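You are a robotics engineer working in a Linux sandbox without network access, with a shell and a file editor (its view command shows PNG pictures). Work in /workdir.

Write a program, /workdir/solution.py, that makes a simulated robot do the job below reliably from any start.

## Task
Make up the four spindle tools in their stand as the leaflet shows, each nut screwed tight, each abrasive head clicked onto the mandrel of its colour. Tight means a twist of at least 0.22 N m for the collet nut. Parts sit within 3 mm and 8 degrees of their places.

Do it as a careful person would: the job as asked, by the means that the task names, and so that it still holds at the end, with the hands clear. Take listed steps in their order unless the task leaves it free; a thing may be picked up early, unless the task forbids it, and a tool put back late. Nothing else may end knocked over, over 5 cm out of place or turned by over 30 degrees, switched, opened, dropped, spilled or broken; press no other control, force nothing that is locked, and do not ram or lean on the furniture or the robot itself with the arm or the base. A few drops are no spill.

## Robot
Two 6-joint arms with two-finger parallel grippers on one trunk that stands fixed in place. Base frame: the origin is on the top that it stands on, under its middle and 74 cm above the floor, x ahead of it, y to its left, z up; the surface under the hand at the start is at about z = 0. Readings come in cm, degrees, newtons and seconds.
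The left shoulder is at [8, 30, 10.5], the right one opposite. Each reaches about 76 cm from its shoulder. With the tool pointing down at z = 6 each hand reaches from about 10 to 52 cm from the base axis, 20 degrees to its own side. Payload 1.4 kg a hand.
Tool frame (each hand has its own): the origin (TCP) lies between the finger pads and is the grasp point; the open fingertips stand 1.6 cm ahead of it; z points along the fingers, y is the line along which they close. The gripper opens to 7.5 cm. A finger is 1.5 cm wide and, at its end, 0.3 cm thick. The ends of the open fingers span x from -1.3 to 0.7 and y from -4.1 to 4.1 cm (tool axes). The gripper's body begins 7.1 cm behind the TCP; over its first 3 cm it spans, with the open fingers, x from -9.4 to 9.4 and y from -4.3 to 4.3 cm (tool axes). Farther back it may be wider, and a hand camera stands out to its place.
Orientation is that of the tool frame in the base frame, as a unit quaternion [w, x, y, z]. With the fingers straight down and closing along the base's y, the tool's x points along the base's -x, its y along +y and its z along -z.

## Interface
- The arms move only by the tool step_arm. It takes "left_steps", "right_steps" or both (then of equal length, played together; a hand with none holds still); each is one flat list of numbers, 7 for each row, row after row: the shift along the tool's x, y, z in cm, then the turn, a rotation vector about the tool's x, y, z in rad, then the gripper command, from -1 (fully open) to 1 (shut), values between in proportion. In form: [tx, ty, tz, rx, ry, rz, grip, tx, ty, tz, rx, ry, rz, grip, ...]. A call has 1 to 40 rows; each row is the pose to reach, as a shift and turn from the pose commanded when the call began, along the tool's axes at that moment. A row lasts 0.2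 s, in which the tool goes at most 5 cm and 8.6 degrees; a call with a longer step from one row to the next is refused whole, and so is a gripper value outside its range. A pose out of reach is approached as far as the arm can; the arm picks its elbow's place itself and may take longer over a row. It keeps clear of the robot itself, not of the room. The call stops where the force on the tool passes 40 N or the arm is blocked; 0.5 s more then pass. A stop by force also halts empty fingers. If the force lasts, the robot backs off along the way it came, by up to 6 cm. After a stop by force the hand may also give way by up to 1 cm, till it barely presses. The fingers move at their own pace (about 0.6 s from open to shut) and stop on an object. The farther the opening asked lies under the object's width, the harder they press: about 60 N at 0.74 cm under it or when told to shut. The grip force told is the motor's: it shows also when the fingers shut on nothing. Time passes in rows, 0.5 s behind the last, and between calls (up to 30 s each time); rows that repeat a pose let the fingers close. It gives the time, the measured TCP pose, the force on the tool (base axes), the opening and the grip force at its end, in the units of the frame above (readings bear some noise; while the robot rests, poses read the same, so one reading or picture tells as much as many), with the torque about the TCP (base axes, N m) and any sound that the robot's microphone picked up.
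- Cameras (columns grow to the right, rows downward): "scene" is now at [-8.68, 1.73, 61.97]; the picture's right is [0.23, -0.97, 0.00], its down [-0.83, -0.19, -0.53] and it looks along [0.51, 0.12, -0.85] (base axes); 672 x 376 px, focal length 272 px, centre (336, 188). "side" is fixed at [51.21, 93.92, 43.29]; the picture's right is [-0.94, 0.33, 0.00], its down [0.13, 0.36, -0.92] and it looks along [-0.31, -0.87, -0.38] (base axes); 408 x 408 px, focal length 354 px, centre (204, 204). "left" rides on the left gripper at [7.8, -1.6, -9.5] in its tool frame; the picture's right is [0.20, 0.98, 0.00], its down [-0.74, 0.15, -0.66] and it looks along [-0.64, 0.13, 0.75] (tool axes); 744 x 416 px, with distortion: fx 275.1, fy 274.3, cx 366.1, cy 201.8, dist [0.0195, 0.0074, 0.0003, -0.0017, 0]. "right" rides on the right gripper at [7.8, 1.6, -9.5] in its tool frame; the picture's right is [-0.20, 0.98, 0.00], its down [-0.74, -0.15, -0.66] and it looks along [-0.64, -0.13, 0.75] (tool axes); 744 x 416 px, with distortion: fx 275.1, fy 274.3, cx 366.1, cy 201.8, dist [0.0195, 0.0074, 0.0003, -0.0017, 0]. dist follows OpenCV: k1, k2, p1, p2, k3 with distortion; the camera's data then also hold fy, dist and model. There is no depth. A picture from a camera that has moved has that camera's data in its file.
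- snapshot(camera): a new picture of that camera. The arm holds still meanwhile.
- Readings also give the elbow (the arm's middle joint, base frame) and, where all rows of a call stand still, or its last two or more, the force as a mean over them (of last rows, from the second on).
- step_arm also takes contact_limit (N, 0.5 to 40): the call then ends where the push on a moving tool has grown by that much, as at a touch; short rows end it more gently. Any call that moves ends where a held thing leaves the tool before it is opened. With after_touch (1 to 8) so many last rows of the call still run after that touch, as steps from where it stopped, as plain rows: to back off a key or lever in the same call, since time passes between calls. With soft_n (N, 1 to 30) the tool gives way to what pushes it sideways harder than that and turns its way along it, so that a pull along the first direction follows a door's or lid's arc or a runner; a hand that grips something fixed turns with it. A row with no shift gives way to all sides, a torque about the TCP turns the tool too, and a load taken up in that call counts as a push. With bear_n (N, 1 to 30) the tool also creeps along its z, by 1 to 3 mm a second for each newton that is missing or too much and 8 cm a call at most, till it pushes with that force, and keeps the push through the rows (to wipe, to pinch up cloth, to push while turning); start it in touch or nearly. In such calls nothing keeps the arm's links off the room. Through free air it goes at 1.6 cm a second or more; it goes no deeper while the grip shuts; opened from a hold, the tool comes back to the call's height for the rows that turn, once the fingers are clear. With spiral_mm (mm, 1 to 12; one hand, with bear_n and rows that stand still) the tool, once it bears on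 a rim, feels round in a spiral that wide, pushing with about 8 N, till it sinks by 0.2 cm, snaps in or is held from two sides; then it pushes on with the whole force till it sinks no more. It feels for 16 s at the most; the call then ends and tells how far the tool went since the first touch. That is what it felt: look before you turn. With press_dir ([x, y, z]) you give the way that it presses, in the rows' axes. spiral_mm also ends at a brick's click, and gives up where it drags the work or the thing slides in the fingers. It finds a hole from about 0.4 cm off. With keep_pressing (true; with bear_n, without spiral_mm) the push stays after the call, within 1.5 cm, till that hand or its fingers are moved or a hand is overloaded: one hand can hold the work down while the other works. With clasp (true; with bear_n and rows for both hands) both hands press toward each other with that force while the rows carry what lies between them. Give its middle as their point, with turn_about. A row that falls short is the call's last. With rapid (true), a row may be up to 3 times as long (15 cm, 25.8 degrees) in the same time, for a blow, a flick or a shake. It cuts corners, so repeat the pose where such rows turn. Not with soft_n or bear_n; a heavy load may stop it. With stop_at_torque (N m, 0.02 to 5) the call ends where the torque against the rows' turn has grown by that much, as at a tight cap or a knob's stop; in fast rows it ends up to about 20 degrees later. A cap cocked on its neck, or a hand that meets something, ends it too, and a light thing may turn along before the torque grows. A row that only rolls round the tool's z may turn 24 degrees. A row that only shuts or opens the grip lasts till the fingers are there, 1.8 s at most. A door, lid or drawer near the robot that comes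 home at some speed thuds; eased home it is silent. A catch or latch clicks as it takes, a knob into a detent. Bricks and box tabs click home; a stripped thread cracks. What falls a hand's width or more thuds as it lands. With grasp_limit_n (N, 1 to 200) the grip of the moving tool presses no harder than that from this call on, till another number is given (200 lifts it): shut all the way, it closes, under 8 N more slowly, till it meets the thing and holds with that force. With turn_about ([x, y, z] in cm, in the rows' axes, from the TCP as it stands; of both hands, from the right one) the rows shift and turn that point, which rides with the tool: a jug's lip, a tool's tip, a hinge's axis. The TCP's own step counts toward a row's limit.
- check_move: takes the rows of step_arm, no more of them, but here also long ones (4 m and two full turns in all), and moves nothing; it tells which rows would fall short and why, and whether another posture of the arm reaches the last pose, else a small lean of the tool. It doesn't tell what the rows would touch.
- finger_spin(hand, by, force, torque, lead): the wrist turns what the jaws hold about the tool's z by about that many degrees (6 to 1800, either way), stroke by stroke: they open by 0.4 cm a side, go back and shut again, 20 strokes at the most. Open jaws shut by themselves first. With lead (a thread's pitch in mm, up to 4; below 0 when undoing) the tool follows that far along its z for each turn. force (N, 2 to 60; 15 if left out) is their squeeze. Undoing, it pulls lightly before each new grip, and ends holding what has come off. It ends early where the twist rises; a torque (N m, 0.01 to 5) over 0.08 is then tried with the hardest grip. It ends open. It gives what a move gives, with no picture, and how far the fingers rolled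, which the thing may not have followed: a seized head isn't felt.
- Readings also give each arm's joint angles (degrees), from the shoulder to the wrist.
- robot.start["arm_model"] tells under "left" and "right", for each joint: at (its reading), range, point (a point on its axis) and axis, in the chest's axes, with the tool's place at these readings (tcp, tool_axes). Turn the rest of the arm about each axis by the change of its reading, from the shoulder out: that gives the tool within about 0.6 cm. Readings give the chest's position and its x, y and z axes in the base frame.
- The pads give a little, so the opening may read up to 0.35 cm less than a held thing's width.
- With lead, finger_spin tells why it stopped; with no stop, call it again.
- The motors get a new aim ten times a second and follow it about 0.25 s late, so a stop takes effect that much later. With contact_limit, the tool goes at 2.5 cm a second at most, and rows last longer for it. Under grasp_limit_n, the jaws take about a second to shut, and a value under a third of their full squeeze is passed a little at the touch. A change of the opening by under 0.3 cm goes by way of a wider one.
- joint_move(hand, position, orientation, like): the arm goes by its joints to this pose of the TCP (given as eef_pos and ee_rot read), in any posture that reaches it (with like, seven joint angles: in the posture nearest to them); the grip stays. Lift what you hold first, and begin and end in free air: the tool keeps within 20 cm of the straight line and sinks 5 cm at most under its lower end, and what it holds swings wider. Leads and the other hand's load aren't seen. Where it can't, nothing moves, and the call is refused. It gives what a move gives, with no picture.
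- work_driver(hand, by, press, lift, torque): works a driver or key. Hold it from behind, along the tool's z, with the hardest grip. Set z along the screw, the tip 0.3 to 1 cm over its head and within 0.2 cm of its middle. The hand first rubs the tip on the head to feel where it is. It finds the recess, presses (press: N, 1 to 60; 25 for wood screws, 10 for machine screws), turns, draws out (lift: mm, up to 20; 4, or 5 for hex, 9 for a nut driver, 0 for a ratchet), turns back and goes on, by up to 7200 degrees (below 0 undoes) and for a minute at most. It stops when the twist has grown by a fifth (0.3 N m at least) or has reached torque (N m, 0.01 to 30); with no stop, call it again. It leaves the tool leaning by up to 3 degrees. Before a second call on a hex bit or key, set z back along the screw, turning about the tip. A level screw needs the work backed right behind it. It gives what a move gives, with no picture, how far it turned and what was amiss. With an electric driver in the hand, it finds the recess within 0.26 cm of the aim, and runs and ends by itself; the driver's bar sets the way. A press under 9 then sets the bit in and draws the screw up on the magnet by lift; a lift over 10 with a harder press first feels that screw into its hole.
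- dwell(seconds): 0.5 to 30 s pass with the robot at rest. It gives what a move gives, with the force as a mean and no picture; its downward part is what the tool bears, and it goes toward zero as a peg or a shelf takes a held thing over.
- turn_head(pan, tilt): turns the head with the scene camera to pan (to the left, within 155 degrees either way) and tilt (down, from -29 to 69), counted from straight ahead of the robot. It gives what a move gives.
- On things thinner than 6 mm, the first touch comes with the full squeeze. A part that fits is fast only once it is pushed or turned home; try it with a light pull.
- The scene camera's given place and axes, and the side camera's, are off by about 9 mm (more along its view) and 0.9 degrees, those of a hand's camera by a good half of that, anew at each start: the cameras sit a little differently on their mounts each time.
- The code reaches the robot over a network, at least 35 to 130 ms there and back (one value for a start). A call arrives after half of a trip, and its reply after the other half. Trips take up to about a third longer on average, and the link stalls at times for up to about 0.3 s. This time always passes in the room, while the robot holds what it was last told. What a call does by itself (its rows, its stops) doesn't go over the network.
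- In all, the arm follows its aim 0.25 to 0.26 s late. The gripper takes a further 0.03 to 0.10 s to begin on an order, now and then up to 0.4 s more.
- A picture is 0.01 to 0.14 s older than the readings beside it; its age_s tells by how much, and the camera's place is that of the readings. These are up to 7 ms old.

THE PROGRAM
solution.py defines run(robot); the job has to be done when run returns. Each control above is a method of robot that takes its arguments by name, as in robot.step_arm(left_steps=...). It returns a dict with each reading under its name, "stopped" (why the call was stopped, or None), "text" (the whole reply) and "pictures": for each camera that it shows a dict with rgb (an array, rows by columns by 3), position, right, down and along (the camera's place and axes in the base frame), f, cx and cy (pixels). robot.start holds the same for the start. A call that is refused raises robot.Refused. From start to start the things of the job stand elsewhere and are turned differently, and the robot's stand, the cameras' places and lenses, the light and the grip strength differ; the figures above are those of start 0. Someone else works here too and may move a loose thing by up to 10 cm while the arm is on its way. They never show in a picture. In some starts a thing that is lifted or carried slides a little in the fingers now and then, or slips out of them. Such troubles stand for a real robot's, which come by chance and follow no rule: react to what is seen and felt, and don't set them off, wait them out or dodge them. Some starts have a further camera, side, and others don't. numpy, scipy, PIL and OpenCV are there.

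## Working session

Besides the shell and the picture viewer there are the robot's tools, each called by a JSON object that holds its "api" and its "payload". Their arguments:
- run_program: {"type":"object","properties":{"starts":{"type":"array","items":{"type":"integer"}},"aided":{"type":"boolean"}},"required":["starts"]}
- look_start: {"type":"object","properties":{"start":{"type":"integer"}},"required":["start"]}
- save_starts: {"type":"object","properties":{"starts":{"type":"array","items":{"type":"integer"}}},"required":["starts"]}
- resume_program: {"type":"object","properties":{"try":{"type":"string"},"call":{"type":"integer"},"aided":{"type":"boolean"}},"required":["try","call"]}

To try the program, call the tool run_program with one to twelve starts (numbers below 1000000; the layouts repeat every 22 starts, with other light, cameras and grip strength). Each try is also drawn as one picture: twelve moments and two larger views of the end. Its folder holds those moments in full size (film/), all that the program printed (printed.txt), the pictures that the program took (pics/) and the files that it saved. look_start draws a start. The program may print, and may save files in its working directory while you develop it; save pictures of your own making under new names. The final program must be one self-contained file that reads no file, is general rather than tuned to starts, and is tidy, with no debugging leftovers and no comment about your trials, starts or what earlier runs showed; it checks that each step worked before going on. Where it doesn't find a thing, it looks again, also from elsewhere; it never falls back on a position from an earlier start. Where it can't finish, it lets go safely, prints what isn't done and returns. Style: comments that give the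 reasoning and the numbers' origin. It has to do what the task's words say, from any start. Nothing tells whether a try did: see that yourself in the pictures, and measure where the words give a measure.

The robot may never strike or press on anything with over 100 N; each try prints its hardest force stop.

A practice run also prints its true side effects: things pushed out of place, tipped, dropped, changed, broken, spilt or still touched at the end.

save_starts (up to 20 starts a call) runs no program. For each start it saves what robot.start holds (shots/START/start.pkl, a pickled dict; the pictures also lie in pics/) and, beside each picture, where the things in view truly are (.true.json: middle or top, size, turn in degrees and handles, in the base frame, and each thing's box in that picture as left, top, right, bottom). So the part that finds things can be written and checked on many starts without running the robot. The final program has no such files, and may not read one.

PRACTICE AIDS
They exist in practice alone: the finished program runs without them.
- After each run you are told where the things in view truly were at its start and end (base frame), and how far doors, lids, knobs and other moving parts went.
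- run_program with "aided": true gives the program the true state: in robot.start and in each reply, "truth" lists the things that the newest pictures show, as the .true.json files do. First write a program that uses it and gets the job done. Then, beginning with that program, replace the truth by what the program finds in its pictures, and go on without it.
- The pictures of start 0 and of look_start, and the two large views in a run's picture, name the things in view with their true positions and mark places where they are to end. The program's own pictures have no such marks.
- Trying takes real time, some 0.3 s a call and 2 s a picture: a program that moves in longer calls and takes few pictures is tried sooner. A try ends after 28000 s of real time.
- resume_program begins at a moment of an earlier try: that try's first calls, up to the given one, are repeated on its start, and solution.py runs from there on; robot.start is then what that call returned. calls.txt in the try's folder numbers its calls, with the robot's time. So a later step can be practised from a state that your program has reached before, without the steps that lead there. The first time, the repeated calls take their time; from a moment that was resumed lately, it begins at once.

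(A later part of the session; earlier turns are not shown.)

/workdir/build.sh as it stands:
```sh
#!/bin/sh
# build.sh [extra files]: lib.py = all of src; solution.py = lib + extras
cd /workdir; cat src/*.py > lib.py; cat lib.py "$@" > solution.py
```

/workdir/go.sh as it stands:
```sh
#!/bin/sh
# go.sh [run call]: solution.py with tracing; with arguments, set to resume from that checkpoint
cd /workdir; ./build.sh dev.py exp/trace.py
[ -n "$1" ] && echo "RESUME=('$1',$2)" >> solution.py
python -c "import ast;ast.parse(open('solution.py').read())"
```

```bash
cd /workdir; cat dev.py exp/trace.py sim.py lg.sh tr.sh rep.py sub.py
```

```text
# ---- development harness (not part of the final program)
import pickle,time,traceback,os,sys
np.set_printoptions(precision=2,suppress=True,linewidth=170)
def pstr(T): return f"({T[0,3]:.2f},{T[1,3]:.2f},{T[2,3]:.2f}) t{tilt_of(T)/DEG:.1f} y{heading_of(T)/DEG:.1f}"
_LOG=open('log.txt','w')
def log(*a): print(*a,file=_LOG,flush=True)
def extra(r): return [l for l in r['text'].split('\n') if not l.startswith(('left_','right_','chest','head pan','t:')) and 'joints allow' not in l]
CAP=2700
class Overtime(BaseException): pass
class Spy:
    Refused=None
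    def __init__(s,robot): s.r=robot; s.start=robot.start; s.Refused=robot.Refused; s.n=0; s.t=0; s.t0=time.time(); s.calls=[]
    def __getattr__(s,name):
        def f(**k):
            if s.t>CAP or time.time()-s.t0>3*CAP: raise Overtime()
            r=getattr(s.r,name)(**k); s.n+=1; s.t=r.get('t',s.t)
            s.calls.append((name,{a:b for a,b in k.items()},{a:b for a,b in r.items() if a!='pictures'}))
            if name not in('snapshot','turn_head') and (r['stopped'] or extra(r)): log(f'  [{s.n}] {name}',{a:b for a,b in k.items() if 'steps' not in a},r['stopped'],extra(r))
            return r
        return f
def draw(w,v,s=1.,gamma=.75):
    scene=w.frozen().stage(v); I=cv2.resize((255*(v.rgb[...,::-1]/255.)**gamma).astype(np.uint8),None,fx=s,fy=s,interpolation=cv2.INTER_CUBIC)
    o=v.outline(scene,[k for k,(b,_) in enumerate(scene) if b.kind!='robot'],5/s)
    if o is not None:
        for k in np.unique(o.index):
            for u in v.project(carry(scene[k][1],o.local[o.index==k])): cv2.circle(I,tuple(int(a) for a in ((u+.5)*s-.5)*16),10,(0,255,0),-1,cv2.LINE_AA,4)
    return I
_fit=World.fit; _pic=Driver.picture; _parts=Search.parts; JOB=None
def fit(s,view,bodies=None,fingers=False):
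    real=s.cameras[view.camera] in s.slots; T0=view.pose.copy(); r=_fit(s,view,bodies,fingers)
    if real and not getattr(view,'logged',0):
        view.logged=1; d=as_step(inverse(T0)@view.pose)
        log(f"  [{getattr(view,'n',0)}] {view.camera} {'' if view.fitted else 'UNFIT'} {norm(d[:3]):.2f}/{norm(d[3:])/DEG:.2f}",' '.join(f"{b.kind[:3]}{'H' if b.holder else ''}{n}:{x:.2f}" for b,(n,x) in r.items() if n>25))
        cv2.imwrite(f"o{getattr(view,'n',0):04d}_{view.camera}.jpg",draw(s,view,1.5),[1,85])
    return r
def pic(s,camera): v=_pic(s,camera); v.n=s.robot.n; return v
def parts(s,kind,*a,**k):
    t=time.process_time(); F=_parts(s,kind,*a,**k)
    log('  search',kind,f'{time.process_time()-t:.0f}s',' | '.join(f"({f.body.pose[0,3]:.0f},{f.body.pose[1,3]:.0f},{f.body.pose[2,3]:.1f}) t{tilt_of(f.body.pose)/DEG:.0f} g{f.gain:.0f} m{f.merit:.1f} s{f.share:.2f}" for f in F[:7])); return F
World.fit=fit; Driver.picture=pic; Search.parts=parts
class _P(pickle.Pickler):
    def persistent_id(s,o):
        if isinstance(o,Spy): return 'robot'
        if isinstance(o,Shape): return next((k for k,x in SHAPES.items() if x is o),None)
        if isinstance(o,type) and globals().get(o.__name__) is o: return 'class '+o.__name__
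def checkpoint(job,name,views=False):
    V=job.views; job.views=V if views else []
    _P(open(f'{name}_{job.robot.n}.ck','wb')).dump(job); job.views=V; log(f'CHECKPOINT {name} call {job.robot.n} t={job.robot.t:.0f} cpu={time.process_time():.0f}')
def restore(f,robot):
    class U(pickle.Unpickler):
        def persistent_load(s,k): return robot if k=='robot' else globals()[k[6:]] if k.startswith('class ') else SHAPES[k]
    return U(open(f,'rb')).load()
def run(robot):
    spy=Spy(robot)
    try: main(spy)
    except Exception: print(traceback.format_exc()[-900:]); log(traceback.format_exc())
    pickle.dump(spy.calls,open('calls.pkl','wb')); print(f'calls {spy.n} t={spy.t:.0f} cpu={time.process_time():.0f}')
# ---- tracing of the job (practice only)
import resource
TROUBLES=[]
def _wrap(cls,name,after=None,before=None):
    f=getattr(cls,name)
    def g(s,*a,**k):
        if before: before(s,*a,**k)
        t=time.process_time(); r=f(s,*a,**k)
        if after: after(s,r,time.process_time()-t,*a,**k)
        return r
    setattr(cls,name,g)
def L(s,*a): log(f'[{s.robot.n} t{s.robot.t:.0f}]',*a)
def FT(s,arm): r=s.reply; n=arm.name; return f"w{arm.width} F{r[n+'_contact_force']} T{r[n+'_torque']}"
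def _init(s,*a):
    Exception.__init__(s,*a); f=sys._getframe(1); j=f.f_locals.get('self'); n=getattr(getattr(j,'robot',None),'n',0)
    TROUBLES.append(f'{n}:{a[0][:60]}'); log(f'TROUBLE [{n}]',*a)
Trouble.__init__=_init
Trouble.__reduce__=lambda s:(str,(s.args[0],))
def stock(s): log('STOCK',' | '.join(f'{b.kind} {pstr(b.pose)}' for b in s.world.bodies),'MISSING',s.missing())
_wrap(Job,'survey',lambda s,r,t:(stock(s),L(s,f'survey cpu {t:.0f}')))
_wrap(Job,'find_fixtures',before=lambda s:checkpoint(s,'survey',True))
_wrap(Job,'restock',before=lambda s:s.missing() and L(s,'RESTOCK',s.missing(),[pstr(b.pose) for b in s.lost]))
_wrap(Job,'take_stock',lambda s,r,t,*a:L(s,'stock taken; missing',s.missing()))
_wrap(Job,'lose',before=lambda s,b:(L(s,'LOSE',b.kind,pstr(s.world.pose_of(b))),TROUBLES.append(f'{s.robot.n}:lose {b.kind}')))
_wrap(Job,'plan_leg',lambda s,r,t,b,*a,**k:L(s,f"leg {b.kind} {pstr(b.pose)} {r.arm.name} lean{180-tilt_of(r.grasp)/DEG:.0f} cost {r.cost:.1f}",'' if r.last else 'RELAY '+pstr(r.pose),f'cpu{t:.1f}'))
_wrap(Job,'examine',lambda s,r,t,arm,b,sig,poses=():(L(s,f"see {b.kind}{' H' if b.holder else ''} {pstr(b.pose)} share {r if r is None else round(r,2)}",'-> '+pstr(s.world.pose_of(b)) if b.holder else '','tries',np.array(TRIES[:10])),TRIES.clear()))
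TRIES=[]
_wrap(Job,'try_pose',lambda s,r,t,*a:TRIES.append(r[0]))
_wrap(Job,'take',lambda s,r,t,arm,b:L(s,'took',pstr(b.pose),FT(s,arm)))
_wrap(Job,'press',lambda s,r,t,arm,*a:L(s,'pressed',a,pstr(s.world.pose_of(arm.load)),FT(s,arm)),lambda s,arm,*a:L(s,'press from',pstr(s.world.pose_of(arm.load)),FT(s,arm)))
_wrap(Job,'insert',lambda s,r,t,arm,st,leg:L(s,'INSERT',leg.body.kind,r,pstr(s.world.pose_of(leg.body)),'seat',pstr(st.seat(len(st.parts))),FT(s,arm)))
_wrap(Job,'seated',lambda s,r,t,arm,st,b:L(s,'SEATED',b.kind,r,place(b.pose)-place(st.seat(len(st.parts))),f'tilt {tilt_of(b.pose)/DEG:.1f}'))
_wrap(Job,'plan_strokes',lambda s,r,t,n:L(s,'strokes',r[0].name,len(r[1]),f'lean{180-tilt_of(r[1][0])/DEG:.0f} cpu{t:.1f}'))
_wrap(Job,'screw',lambda s,r,t,st:L(s,'TIGHT',place(st.parts[NUT].pose)-place(st.parts[CHUCK].pose)),lambda s,st:checkpoint(s,'screw'))
_wrap(Job,'next_leg',before=lambda s,st:checkpoint(s,'leg'))
def _rows(s,r,t,arm,q,**o):
    if 'stop_at_torque' in o or (len(q)==3 and not o and not arm.load and arm.width<4.4 and s.opening[arm]==0): L(s,'  twist',bool(r),pstr(arm.tool()),FT(s,arm))
_wrap(Job,'rows',_rows)
_print=print
def print(*a,**k):
    if not str(a[0]).startswith('Trying again'): _print(*a,**k)
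def run(robot):
    spy=Spy(robot); job=None
    try:
        if RESUME:
            f=glob.glob(f'/workdir/runs/{RESUME[0]}/*_{RESUME[1]}.ck')[0]; job=restore(f,spy); spy.n=RESUME[1]; job.finish()
        elif SURVEY: job=Job(spy); job.survey(); checkpoint(job,'surveyed'); print('missing',job.missing(),[b.kind for b in job.world.bodies if b.kind not in NEEDED])
        else: job=Job(spy); job.work()
    except Overtime: print('OVERTIME')
    except Exception: print(traceback.format_exc()[-700:]); log(traceback.format_exc())
    pickle.dump(spy.calls,open('calls.pkl','wb'))
    if job and getattr(job,'stations',0): stock(job); print('parts',[len(s.parts) for s in job.stations],'tight',sum(s.tight for s in job.stations))
    print(f'calls {spy.n} cpu={time.process_time():.0f} rss={resource.getrusage(0).ru_maxrss//1000}',len(TROUBLES),'troubles',TROUBLES[:5])
import glob
RESUME=SURVEY=None
"""Offline planning simulator: perfect tracking and perception."""
from rep import *
import time,traceback,lib
class Fail(BaseException): pass
class Sim(Job):
    def start(s):
        s.reply={'stopped':None,'text':'','left_torque':[0,0,1],'right_torque':[0,0,1]}; s.notes=[]; s.t=0; s.legs=[]; s.robot=SimpleNamespace(Refused=KeyboardInterrupt)
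        s.stations=[Station(s.stand,y,c) for y,c in zip(STATIONS,LABEL_COLOURS)]; return s
    def rows(s,arm,joints,**o):
        q=np.array(joints); s.t+=.2*len(q)+.8; arm.joints=q[-1]
        if not arm.load and s.opening[arm]>0: arm.width=s.opening[arm]
        g=self_gap(arm,q,hand_balls(arm,arm.width)).min()
        if g<-.3: s.notes.append(f'SELF {g:.1f}')
        if 'bear_n' in o: s.heard='snap'
        return 'torque' if 'stop_at_torque' in o else None
    def grip(s,arm,opening,**o):
        s.opening[arm]=opening; s.t+=1.3
        if opening==0:
            b=min((b for b in s.world.bodies if b.kind in NEEDED),key=lambda b:norm(place(b.pose@shift(UP*GRIPS[b.kind].height))-place(arm.tool()))); arm.width=GRIPS[b.kind].width
        else: arm.width=opening
        return arm.width
    def examine(s,arm,body,*a,**k): s.t+=1; return .9
    def look(s,*a,**k): return {}
    def restock(s,*a,**k): pass
    def start_afresh(s,level): raise Fail
    def mount(s,station,leg):
        b=leg.body; s.legs.append(f"{b.kind[:3]}{leg.arm.name[0].upper()}{np.arctan2(*(-inverse(leg.grasp)[[X,Z],Z]))/DEG:.0f}{'' if leg.last else '>(%.0f,%.0f,%.0f)t%.0f'%(*place(leg.pose),tilt_of(leg.pose)/DEG)}:{leg.cost:.0f}")
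        return Job.mount(s,station,leg)
    def plan_strokes(s,nut):
        r=Job.plan_strokes(s,nut); s.legs.append(f'S{len(r[1])}'); return r
def load(n): j=ck(f'tmp/lay/{n}.ck'); j.__class__=Sim; return j.start()
def quiet(j):
    lib.print=lambda *a:j.notes.append(a[0].replace('Trying again: ','')) if not j.notes or j.notes[-1]!=a[0].replace('Trying again: ','') else None
if __name__=='__main__':
    lib.MOST_MOVES=14
    for n in map(int,sys.argv[1:]):
        j=load(n); quiet(j); t=time.process_time()
        try: j.finish()
        except Fail: pass
        print(n,[len(s.parts) for s in j.stations],f'cpu{time.process_time()-t:.0f}',' '.join(l for l in j.legs if '>' in l or (':' in l and (int(l.split(':')[1])>4 or not 0<int(l[4:].split(':')[0])<40))),[l for l in j.legs if l[0]=='S'],j.notes[:6],flush=True)
#!/bin/sh
# lg.sh run: the log without the picture lines
grep -v '^  \[[0-9]*\] \(left\|right\|scene\|side\)' /workdir/runs/$1/log.txt | sed -e "s/the force on the tool changed by as much as was asked; the commanded pose now lies on the row's line, as far along as the tool got/TOUCH/g" | cut -c1-${2:-260}
#!/bin/sh
# tr.sh run from to [width]: log lines between two call numbers
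./lg.sh $1 ${4:-200} | awk -v a=$2 -v b=$3 '{ if (match($0,/\[[0-9]+/) && RSTART<12) n=substr($0,RSTART+1,RLENGTH-1)+0; if (n>=a && n<=b) print }' | grep -v '^CHECKPOINT\|^STOCK' | sed -e 's/  tries.*//; s/ tries.*//; s/ cpu[0-9.]*$//'
"""Offline access to a run's pictures: shots(run) -> [(call, camera, picture, reply)]; ck(file) -> job."""
from dbg import *
import lib
def shots(run):
    calls=pickle.load(open(f'runs/{run}/calls.pkl','rb')); out=[]; last=None
    files=sorted([f for f in glob.glob(f'runs/{run}/pics/*.png') if not os.path.basename(f).startswith('000_')],key=lambda f:int(os.path.basename(f).split('_')[0]))
    for n,(name,k,r) in enumerate(calls,1):
        if 'left_eef_pos' in r: last=r
        if name=='snapshot':
            f=files.pop(0); assert f.endswith(k['camera']+'.png'),(f,k)
            out.append((n,k['camera'],f,last))
    return out
def picture(f):
    p=json.load(open(f[:-4]+'.json')); p['rgb']=cv2.imread(f)[...,::-1].copy(); return p
def view_of(w,s):
    for a in w.arms.values(): a.read(s[3])
    v=w.view(s[1],picture(s[2])); v.n=s[0]; return v
def ck(f):
    class U(pickle.Unpickler):
        def persistent_load(s,k): return None if k=='robot' else getattr(lib,k[6:]) if k.startswith('class ') else SHAPES[k]
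    return U(open(f,'rb')).load()
def sub(f,a,b):
    f='/workdir/'+f; s=open(f).read(); assert s.count(a)==1,(f,a,s.count(a)); open(f,'w').write(s.replace(a,b))
```

```bash
cd /workdir; export OMP_NUM_THREADS=1; ./build.sh; (python sim.py 0 1 2 3 4 5 6 7 8 9 10 > tmp/s1.txt 2>&1 &) ; python sim.py 11 12 13 14 15 16 17 18 19 20 21 > tmp/s2.txt 2>&1; sleep 20; cat tmp/s1.txt tmp/s2.txt | cut -c1-420
```

```text
0 [4, 5, 5, 5] cpu11 chuL-68>(41,9,0)t0:8 rouR56:4 bluR48:3 ['S13', 'S13', 'S13', 'S13'] []
1 [2, 2, 1, 2] cpu3 chuL40:2 chuR44:2 colL52:3 [] ['no collet was found within reach.']
2 [4, 5, 5, 5] cpu12 colL-20:4 felR-4>(15,-1,0)t0:7 ['S13', 'S13', 'S13', 'S13'] []
3 [4, 5, 5, 5] cpu13 chuL-84>(38,36,7)t90:9 chuL52:3 rouL52:4 bluL52:4 ['S13', 'S13', 'S13', 'S13'] []
4 [4, 5, 5, 5] cpu8 nutL44:4 nutR44:4 ['S13', 'S13', 'S13', 'S13'] []
5 [4, 5, 5, 5] cpu7 chuL52:3 ['S13', 'S13', 'S13', 'S13'] []
6 [4, 5, 5, 5] cpu8 rouR48:4 redL48:3 ['S13', 'S13', 'S13', 'S13'] []
7 [4, 5, 5, 5] cpu10 chuL52:2 colR40:2 colL56:4 flaR0>(21,-6,0)t0:6 ['S13', 'S13', 'S13', 'S13'] []
8 [4, 5, 5, 5] cpu9 colL44:3 rouL52:4 bluR48:3 nutL-12:4 nutL48:5 felR36:7 ['S13', 'S13', 'S13', 'S13'] []
9 [4, 5, 5, 5] cpu10 chuL52:3 chuL88>(31,40,5)t0:8 rouL48:3 nutL40:3 ['S12', 'S13', 'S13', 'S13'] ['no free path for the left arm.']
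10 [2, 2, 1, 2] cpu3  [] ['no collet was found within reach.']
11 [4, 5, 5, 5] cpu8 chuR44:2 ['S13', 'S13', 'S13', 'S13'] []
12 [2, 1, 2, 2] cpu3  [] ['no collet was found within reach.']
13 [4, 5, 5, 5] cpu7 nutR44:4 ['S13', 'S13', 'S13', 'S13'] []
14 [2, 1, 2, 2] cpu4  [] ['no collet was found within reach.']
15 [4, 5, 5, 5] cpu10 rouR48:4 ['S13', 'S13', 'S13', 'S13'] []
16 [4, 5, 5, 5] cpu10 chuR40:2 nutR40:4 nutR40:4 felR48>(13,9,0)t0:6 ['S12', 'S13', 'S13', 'S12'] ['no free path for the right arm.']
17 [4, 5, 5, 5] cpu7 nutL44:3 ['S13', 'S13', 'S13', 'S13'] []
18 [4, 5, 5, 5] cpu9 bluL48:3 felR16>(15,-0,0)t0:6 ['S12', 'S13', 'S13', 'S13'] []
19 [4, 5, 5, 5] cpu12 chuR-48>(15,-3,0)t0:8 nutL48:4 nutR48:4 nutR-4>(15,-1,0)t0:8 ['S12', 'S13', 'S12', 'S13'] []
20 [4, 5, 5, 5] cpu8 rouR48:4 redR48:3 ['S13', 'S13', 'S13', 'S13'] []
21 [4, 5, 5, 5] cpu7  ['S13', 'S12', 'S13', 'S13'] []
```

```bash
cd /workdir; cat src/d_world.py
```

```text
# ---------------------------------------------------------------------------------------------
# The world as believed: one Kalman filter over the errors of both arms and all cameras and the
# poses of all bodies. Every picture improves all of them.
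# ---------------------------------------------------------------------------------------------

CAMERA_MOUNTS = {                           # the task's figures, as shift and rotation vector
    'left': as_pose([7.77, -1.64, -9.49, -.5992, -.4875, 1.3048]),
    'right': as_pose([7.79, 1.64, -9.48, -.5138, -.6325, 1.6891]),
}


def spread(xy, z, tilt, yaw):
    return np.array([xy, xy, z, tilt * DEG, tilt * DEG, yaw * DEG])


class Arm:
    """An arm's readings, and the errors that lie between them and its true pose."""

    # Joint zeros; sag per kg m; play that changes as the joints move; base; camera mount.
    ZERO, SAG, PLAY, BASE, MOUNT = (slice(k, k + 6) for k in range(0, 30, 6))
    PLAY_SPREAD = np.array([.08, .08, .08, .13, .13, .13]) * DEG
    SPREAD = np.r_[np.array([.8, .5, .4, 3.5, 2.5, 3.5]) * DEG, np.array([0, .15, .25, 1, 1.5, 0]) * DEG,
                   PLAY_SPREAD, spread(.25, .15, .35, .2), spread(.45, .55, .35, .35)]
    # The zeros turn the hand by degrees, yet the task has the fingertips off by millimetres only:
    # the readings are shifted so that they are right with the hand straight down, 34 cm out.
    ZEROS_SHIFT = -tip_moves(chain(np.array([0, 24.6, -12.3, -12.3, 0, 0]) * DEG))

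    def __init__(self, name):
        self.name, self.errors = name, np.zeros(30)
        self.errors[self.ZERO] = np.array([0, .25, -.45, 0, 0, 0]) * DEG    # means of many fits
        self.errors[self.SAG] = np.array([0, -.43, -.8, -5.5, -9, 0]) * DEG
        self.errors[self.BASE] = .25, 0, 0, 0, -.9 * DEG, 0
        self.joints, self.width, self.load = None, None, None

    def read(self, reply):
        angles, side = reply[self.name + '_joint angles'], 1 if self.name == 'left' else -1
        joints = np.array([-side * angles[0], angles[1], angles[3] - 90, angles[4] - 90,
                           side * (angles[5] - 90), side * angles[6]]) * DEG
        # The angles are rounded to 0.1 degrees, 0.7 mm at the tool; its place is told more finely.
        frames = chain(joints)
        miss = np.array(reply[self.name + '_eef_pos']) - BASES[self.name] - place(frames[6])
        self.joints = joints + np.linalg.lstsq(tip_moves(frames), miss, rcond=None)[0]
        self.width = reply[self.name + '_gripper_width']

    def nudge(self, step):
        self.errors += step

    def base(self):
        return shift(BASES[self.name] + self.ZEROS_SHIFT @ self.errors[self.ZERO]) @ as_pose(self.errors[self.BASE])

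    def mount(self):
        return nudged(CAMERA_MOUNTS[self.name], self.errors[self.MOUNT])

    def bend(self, joints):
        errors = self.errors
        return errors[self.ZERO] + errors[self.PLAY] + errors[self.SAG] * gravity_torque(chain(joints))

    def frames(self, joints):
        return self.base() @ chain(joints + self.bend(joints))

    def tool(self, joints=None):
        """Where the tool truly is at these readings."""
        return self.frames(self.joints if joints is None else joints)[..., 6, :, :]

    def joints_for(self, tool):
        """The readings at which the tool is truly at this pose."""
        joints = solve_chain(inverse(self.base()) @ tool)
        return joints - self.bend(joints)

    def tool_twists(self, frames):
        """How each error moves the tool: 6 x 30."""
        by_joint = joint_twists(frames).T
        return np.hstack([by_joint + np.pad(self.ZEROS_SHIFT, ((0, 3), (0, 0))), by_joint * gravity_torque(frames),
                          by_joint, twists(place(self.base())), np.zeros((6, 6))])


class FixedCamera:
    """How the scene or side camera sits off the pose that it is said to have."""

    SPREAD = spread(.7, 1., .8, .8)

    def __init__(self):
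        self.offset = np.eye(4)

    def nudge(self, step):
        self.offset = self.offset @ as_pose(step)


class World:
    def __init__(self):
        self.slots, self.cov, self.bodies = {}, np.zeros((0, 0)), []
        self.arms = {name: Arm(name) for name in BASES}
        self.cameras = {**self.arms, 'scene': FixedCamera(), 'side': FixedCamera()}
        for camera in self.cameras.values():
            self.doubt(camera, camera.SPREAD)
        self.settled, self.table_colour = {}, {}
        self.random = np.random.default_rng(0)

    def doubt(self, owner, sigmas):
        """Forgets what is known of the owner's errors; they now have these spreads."""
        if owner not in self.slots:
            self.slots[owner] = len(self.cov) + np.arange(len(sigmas))
            self.cov = np.pad(self.cov, (0, len(sigmas)))
        slots = self.slots[owner]
        self.cov[slots] = self.cov[:, slots] = 0
        self.cov[slots, slots] = sigmas**2

    def add(self, body, sigmas):
        self.bodies.append(body)
        self.doubt(body, sigmas)
        return body

    def remove(self, body):
        self.bodies.remove(body)
        keep = np.delete(np.arange(len(self.cov)), self.slots.pop(body))
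        self.cov = self.cov[np.ix_(keep, keep)]
        self.slots = {owner: np.searchsorted(keep, slots) for owner, slots in self.slots.items()}

    def frozen(self):
        """A copy to try things out in: its cameras stay where each picture's fit left them."""
        twin = copy.copy(self)
        twin.slots, twin.cov, twin.bodies = {}, np.zeros((0, 0)), list(self.bodies)
        return twin

    def nudge(self, step):
        for owner, slots in self.slots.items():
            owner.nudge(step[slots])

    def loosen(self, arm, joints):
        """The play that a picture has shown holds nearby, and fades over some 15 degrees."""
        moved = norm(joints - self.settled.get(arm, joints))
        kept, slots = np.exp(-(moved + .02) / .25), self.slots[arm][Arm.PLAY]
        self.settled[arm] = joints
        arm.errors[Arm.PLAY] *= kept
        self.cov[slots] *= kept
        self.cov[:, slots] *= kept
        self.cov[slots, slots] += (1 - kept**2) * Arm.PLAY_SPREAD**2

    def other(self, arm):
        return next(other for other in self.arms.values() if other is not arm)

    def pose_of(self, body):
        return body.holder.tool() @ body.pose if body.holder else body.pose

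    def view(self, camera, picture):
        """Wraps a picture, and sorts its pixels by their colour against the table's."""
        view = View(camera, picture, {arm: (arm.joints, arm.width) for arm in self.arms.values()})
        pixels = view.lattice(12)
        rays = view.cast(pixels, self.stage(view))
        x, y, _ = rays.points().T
        smooth = cv2.GaussianBlur(view.rgb.astype(np.float32), (0, 0), .7)
        bare = smooth[pixels[:, 1], pixels[:, 0]][(rays.index < 0) & (0 < x) & (x < 60) & (abs(y) < 75)]
        # The table is the one warm, pale thing here: blue is 0.75 to 0.97 of red on every camera.
        red, green, blue = bare.T + 1
        bare = bare[(.7 * red < blue) & (blue < .97 * red) & (abs(green / red - .95) < .12) & (red > 60)]
        if len(bare) > 40 or camera not in self.table_colour:
            self.table_colour[camera] = np.median(bare, 0) if len(bare) else np.array([135., 127, 110])
        view.cells = colour_cells(smooth / self.table_colour[camera].astype(np.float32))
        return view

    def stage(self, view):
        """Sets the view's pose as now believed, and lists (body, pose) for all that it may show."""
        frames, camera = view.frames, self.cameras[view.camera]
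        if camera in self.slots:
            frames = view.frames = {arm: arm.frames(joints) for arm, (joints, _) in view.postures.items()}
            view.pose = frames[camera][6] @ camera.mount() if camera in frames else view.told @ camera.offset
        scene = [(b, frames[b.holder][6] @ b.pose if b.holder else b.pose) for b in self.bodies]
        scene.append((Body('robot', None, FOOTINGS), np.eye(4)))
        for arm, (_, width) in view.postures.items():
            tool = frames[arm][6]
            scene += [(Body('robot', None, shape), frames[arm][k]) for k, shape in LIMBS.items()]
            scene += [(Body('finger', None, shape, arm), tool @ shift((0, side * width / 2, 0)))
                      for side, shape in FINGERS.items()]
            if arm is not camera:
                scene.append((Body('robot', None, STALK), tool))
        return scene

    def sway(self, view, body, pose):
        """How each error in the filter moves a body against the view's camera: 6 x n."""
        moves, camera = np.zeros((6, len(self.cov))), self.cameras[view.camera]
        axes = view.frames[body.holder][6, :3, :3] if body.holder else np.eye(3)
        if body in self.slots:
            moves[:, self.slots[body]] = twists(place(pose), axes)
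        if camera not in self.slots:
            return moves
        if body.holder:
            moves[:, self.slots[body.holder]] += body.holder.tool_twists(view.frames[body.holder])
        if camera in view.frames:
            own = camera.tool_twists(view.frames[camera])
            own[:, Arm.MOUNT] = twists(place(view.pose), view.frames[camera][6, :3, :3])
        else:
            own = twists(place(view.pose), view.pose[:3, :3])
        moves[:, self.slots[camera]] -= own
        return moves

    def align(self, view, prior, scene, wanted):
        """A rough step that lays the bodies on their colours, by the cross-entropy method."""
        corners = np.vstack([view.project(carry(scene[k][1], scene[k][0].shape.points)) for k in wanted])
        pixels = view.lattice(1)
        pixels = pixels[((pixels >= corners.min(0)) & (pixels <= corners.max(0))).all(1)]
        pixels = pixels[self.random.permutation(len(pixels))[:12000]]
        if not len(pixels):
            return np.zeros(len(self.cov))
        rays = view.cast(pixels, scene)
        chosen = np.flatnonzero(np.isin(rays.index, wanted))[:500]
        if len(chosen) < 10:
            return np.zeros(len(self.cov))
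        pixels, material = pixels[chosen], rays.material[chosen]
        sways = {k: self.sway(view, *scene[k]) for k in wanted}
        values, vectors = np.linalg.eigh(prior)
        root = vectors * np.sqrt(np.maximum(values, 0))
        moves = np.vstack([flow @ sways[k] for flow, k in zip(view.flow(rays.points()[chosen]), rays.index[chosen])])
        # Only the few mixes of errors that move pixels much are worth a search.
        modes = np.linalg.svd(moves @ root, full_matrices=False)[2][:8]
        root, best = root @ modes.T, np.zeros(len(modes))
        moves, scatter = (moves @ root).T, 1.3 * np.eye(len(modes))
        for count in (2000, 700, 500, 400, 300, 300, 300):
            tries = best + self.random.normal(size=(count, len(best))) @ scatter.T
            cells = view.cells_at(pixels + (tries @ moves).reshape(count, -1, 2))
            score = np.clip(ODDS[material, cells] - ODDS[MATERIAL.table, cells], -4, 4).mean(1)
            elite = tries[np.argsort(.01 * (tries**2).sum(1) - score)[:30]]
            best, scatter = elite.mean(0), np.linalg.cholesky(1.5 * np.cov(elite.T) + 1e-5 * np.eye(len(best)))
        return root @ best

    def fit(self, view, bodies=None, fingers=False):
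        """Learns from a picture. Returns, for each body in it, how many outline points show and
        the share of them that found their edge; nothing if the fixtures cannot be made to fit."""
        camera = self.cameras[view.camera]
        if camera in view.postures and camera in self.slots:
            self.loosen(camera, view.postures[camera][0])
        for widening in (0, 0, .3, 1):
            prior = self.cov.copy()
            if camera in self.slots:
                prior[self.slots[camera], self.slots[camera]] += (widening * camera.SPREAD)**2
            seen, step, cov = self.match(view, prior, self.bodies if bodies is None else bodies, fingers)
            counts, shares = np.transpose([seen[b] for b in seen if b.kind in LANDMARKS] + [(0, 0)])
            unsure = camera in self.slots and prior[self.slots[camera], self.slots[camera]].max() > .15
            if counts @ shares >= (.7 if widening or unsure else .55) * counts.sum() - 30 * (not unsure):
                self.cov, view.fitted = cov, True
                return seen
            self.nudge(-step)
        self.stage(view)
        view.fitted = False
        return {}

    def match(self, view, prior, bodies, fingers):
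        """One iterated Kalman update on edges, sought in a narrowing band round the outlines."""
        scene, total, cov, seen = self.stage(view), np.zeros(len(prior)), prior, {}
        wanted = [k for k, (body, _) in enumerate(scene) if body in bodies or
                  (fingers and body.kind == 'finger' and body.holder.name == view.camera)]
        for stage in range(8):
            if stage in (0, 1, 3, 5):
                outline = view.outline(scene, wanted, 3.)
            if outline is None:
                self.nudge(-total)
                return {}, 0 * total, prior
            groups = {k: outline.index == k for k in np.unique(outline.index)}
            sways = {k: self.sway(view, *scene[k]) for k in groups}
            points, doubt = np.zeros_like(outline.local), np.zeros(len(outline.local))
            for k, own in groups.items():
                points[own] = carry(scene[k][1], outline.local[own])
            slopes = np.einsum('ni,nij->nj', outline.normals, view.flow(points))
            for k, own in groups.items():
                doubt[own] = abs((slopes[own] @ (sways[k] @ cov @ sways[k].T) * slopes[own]).sum(1))**.5
            if stage == 0:
                # Edges can be told apart only within a few pixels; colours reach farther.
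                lost = [k for k, own in groups.items() if np.percentile(doubt[own], 80) > 3]
                step = self.align(view, prior, scene, lost) if lost else total
                band = min(doubt.max(), 3)
            else:
                # In pixels: the grain, and a quarter of a millimetre for the models' errors.
                noise = np.hypot(.45, .025 * view.focal[0] / norm(points - place(view.pose)))
                doubt = np.hypot(band if stage < 4 else np.minimum(doubt, band), 1.6 * noise)
                offset, quality = view.edges_near(view.project(points), outline, doubt)
                # Neighbours on an edge share their error: about six count as one.
                weight = quality / (1 + (offset / doubt)**2)**2 / noise**2 / 6
                firm, pull, seen, band = np.zeros_like(cov), np.zeros_like(total), {}, .7 * band
                for k, own in groups.items():
                    share = np.mean((quality[own] > .25) & (abs(offset[own]) < 1.5 * doubt[own]))
                    seen[scene[k][0]] = own.sum(), share
                    weighted = slopes[own].T * weight[own] * min(1, (share / .4)**4)
                    firm += sways[k].T @ (weighted @ slopes[own]) @ sways[k]
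                    pull += sways[k].T @ (weighted @ offset[own])
                cov = np.linalg.solve(np.eye(len(cov)) + prior @ firm, prior)
                step = cov @ (pull + firm @ total) - total
            self.nudge(step)
            total, scene = total + step, self.stage(view)
        return seen, total, (cov + cov.T) / 2
```

```bash
cd /workdir; export OMP_NUM_THREADS=1; ./go.sh; cat replay.py | head -40; timeout 500 python replay.py 023_start2 60 2>&1 | tail -5
```

```text
"""replay.py RUN LASTCALL [checkpoint call]: runs solution.py against a recorded try (smoke test); log in tmp/replay/"""
import sys,os,pickle,glob,json,cv2,runpy,shutil
run,last=sys.argv[1],int(sys.argv[2]); D=f'/workdir/runs/{run}'
calls=pickle.load(open(f'{D}/calls.pkl','rb'))
files=sorted([f for f in glob.glob(f'{D}/pics/*.png') if not os.path.basename(f).startswith('000_')],key=lambda f:int(os.path.basename(f).split('_')[0]))
pics=dict(zip([n for n,c in enumerate(calls) if c[0]=='snapshot'],files))
class Done(BaseException): pass
class R:
    Refused=RuntimeError
    start=pickle.load(open(f"/workdir/shots/{int(run.split('start')[1])%22}/start.pkl",'rb'))
    n=int(sys.argv[3]) if len(sys.argv)>3 else 0
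    reply=start
    def step_arm(s,**k):
        if s.n>=last: raise Done
        if calls[s.n][0]!='snapshot': s.reply=calls[s.n][2]; s.n+=1
        return s.reply
    turn_head=dwell=step_arm
    def snapshot(s,camera):
        while calls[s.n][0]!='snapshot' or calls[s.n][1]['camera']!=camera:
            if calls[s.n][0]!='snapshot': s.reply=calls[s.n][2]
            s.n+=1
            if s.n>=last: raise Done
        f=sys._getframe(1)
        while not hasattr(f.f_locals.get('self'),'planner'): f=f.f_back
        f.f_locals['self'].read(s.reply)
        p=json.load(open(pics[s.n][:-4]+'.json')); p['rgb']=cv2.imread(pics[s.n])[...,::-1].copy(); s.n+=1
        return {'pictures':{camera:p},'text':'','stopped':None}
shutil.rmtree('/workdir/tmp/replay',ignore_errors=True); os.makedirs('/workdir/tmp/replay'); os.chdir('/workdir/tmp/replay')
G=runpy.run_path('/workdir/solution.py')
if len(sys.argv)>3: G['run'].__globals__['RESUME']=(run,R.n)
try: G['run'](R())
except Done: print('replayed')
replayed
```

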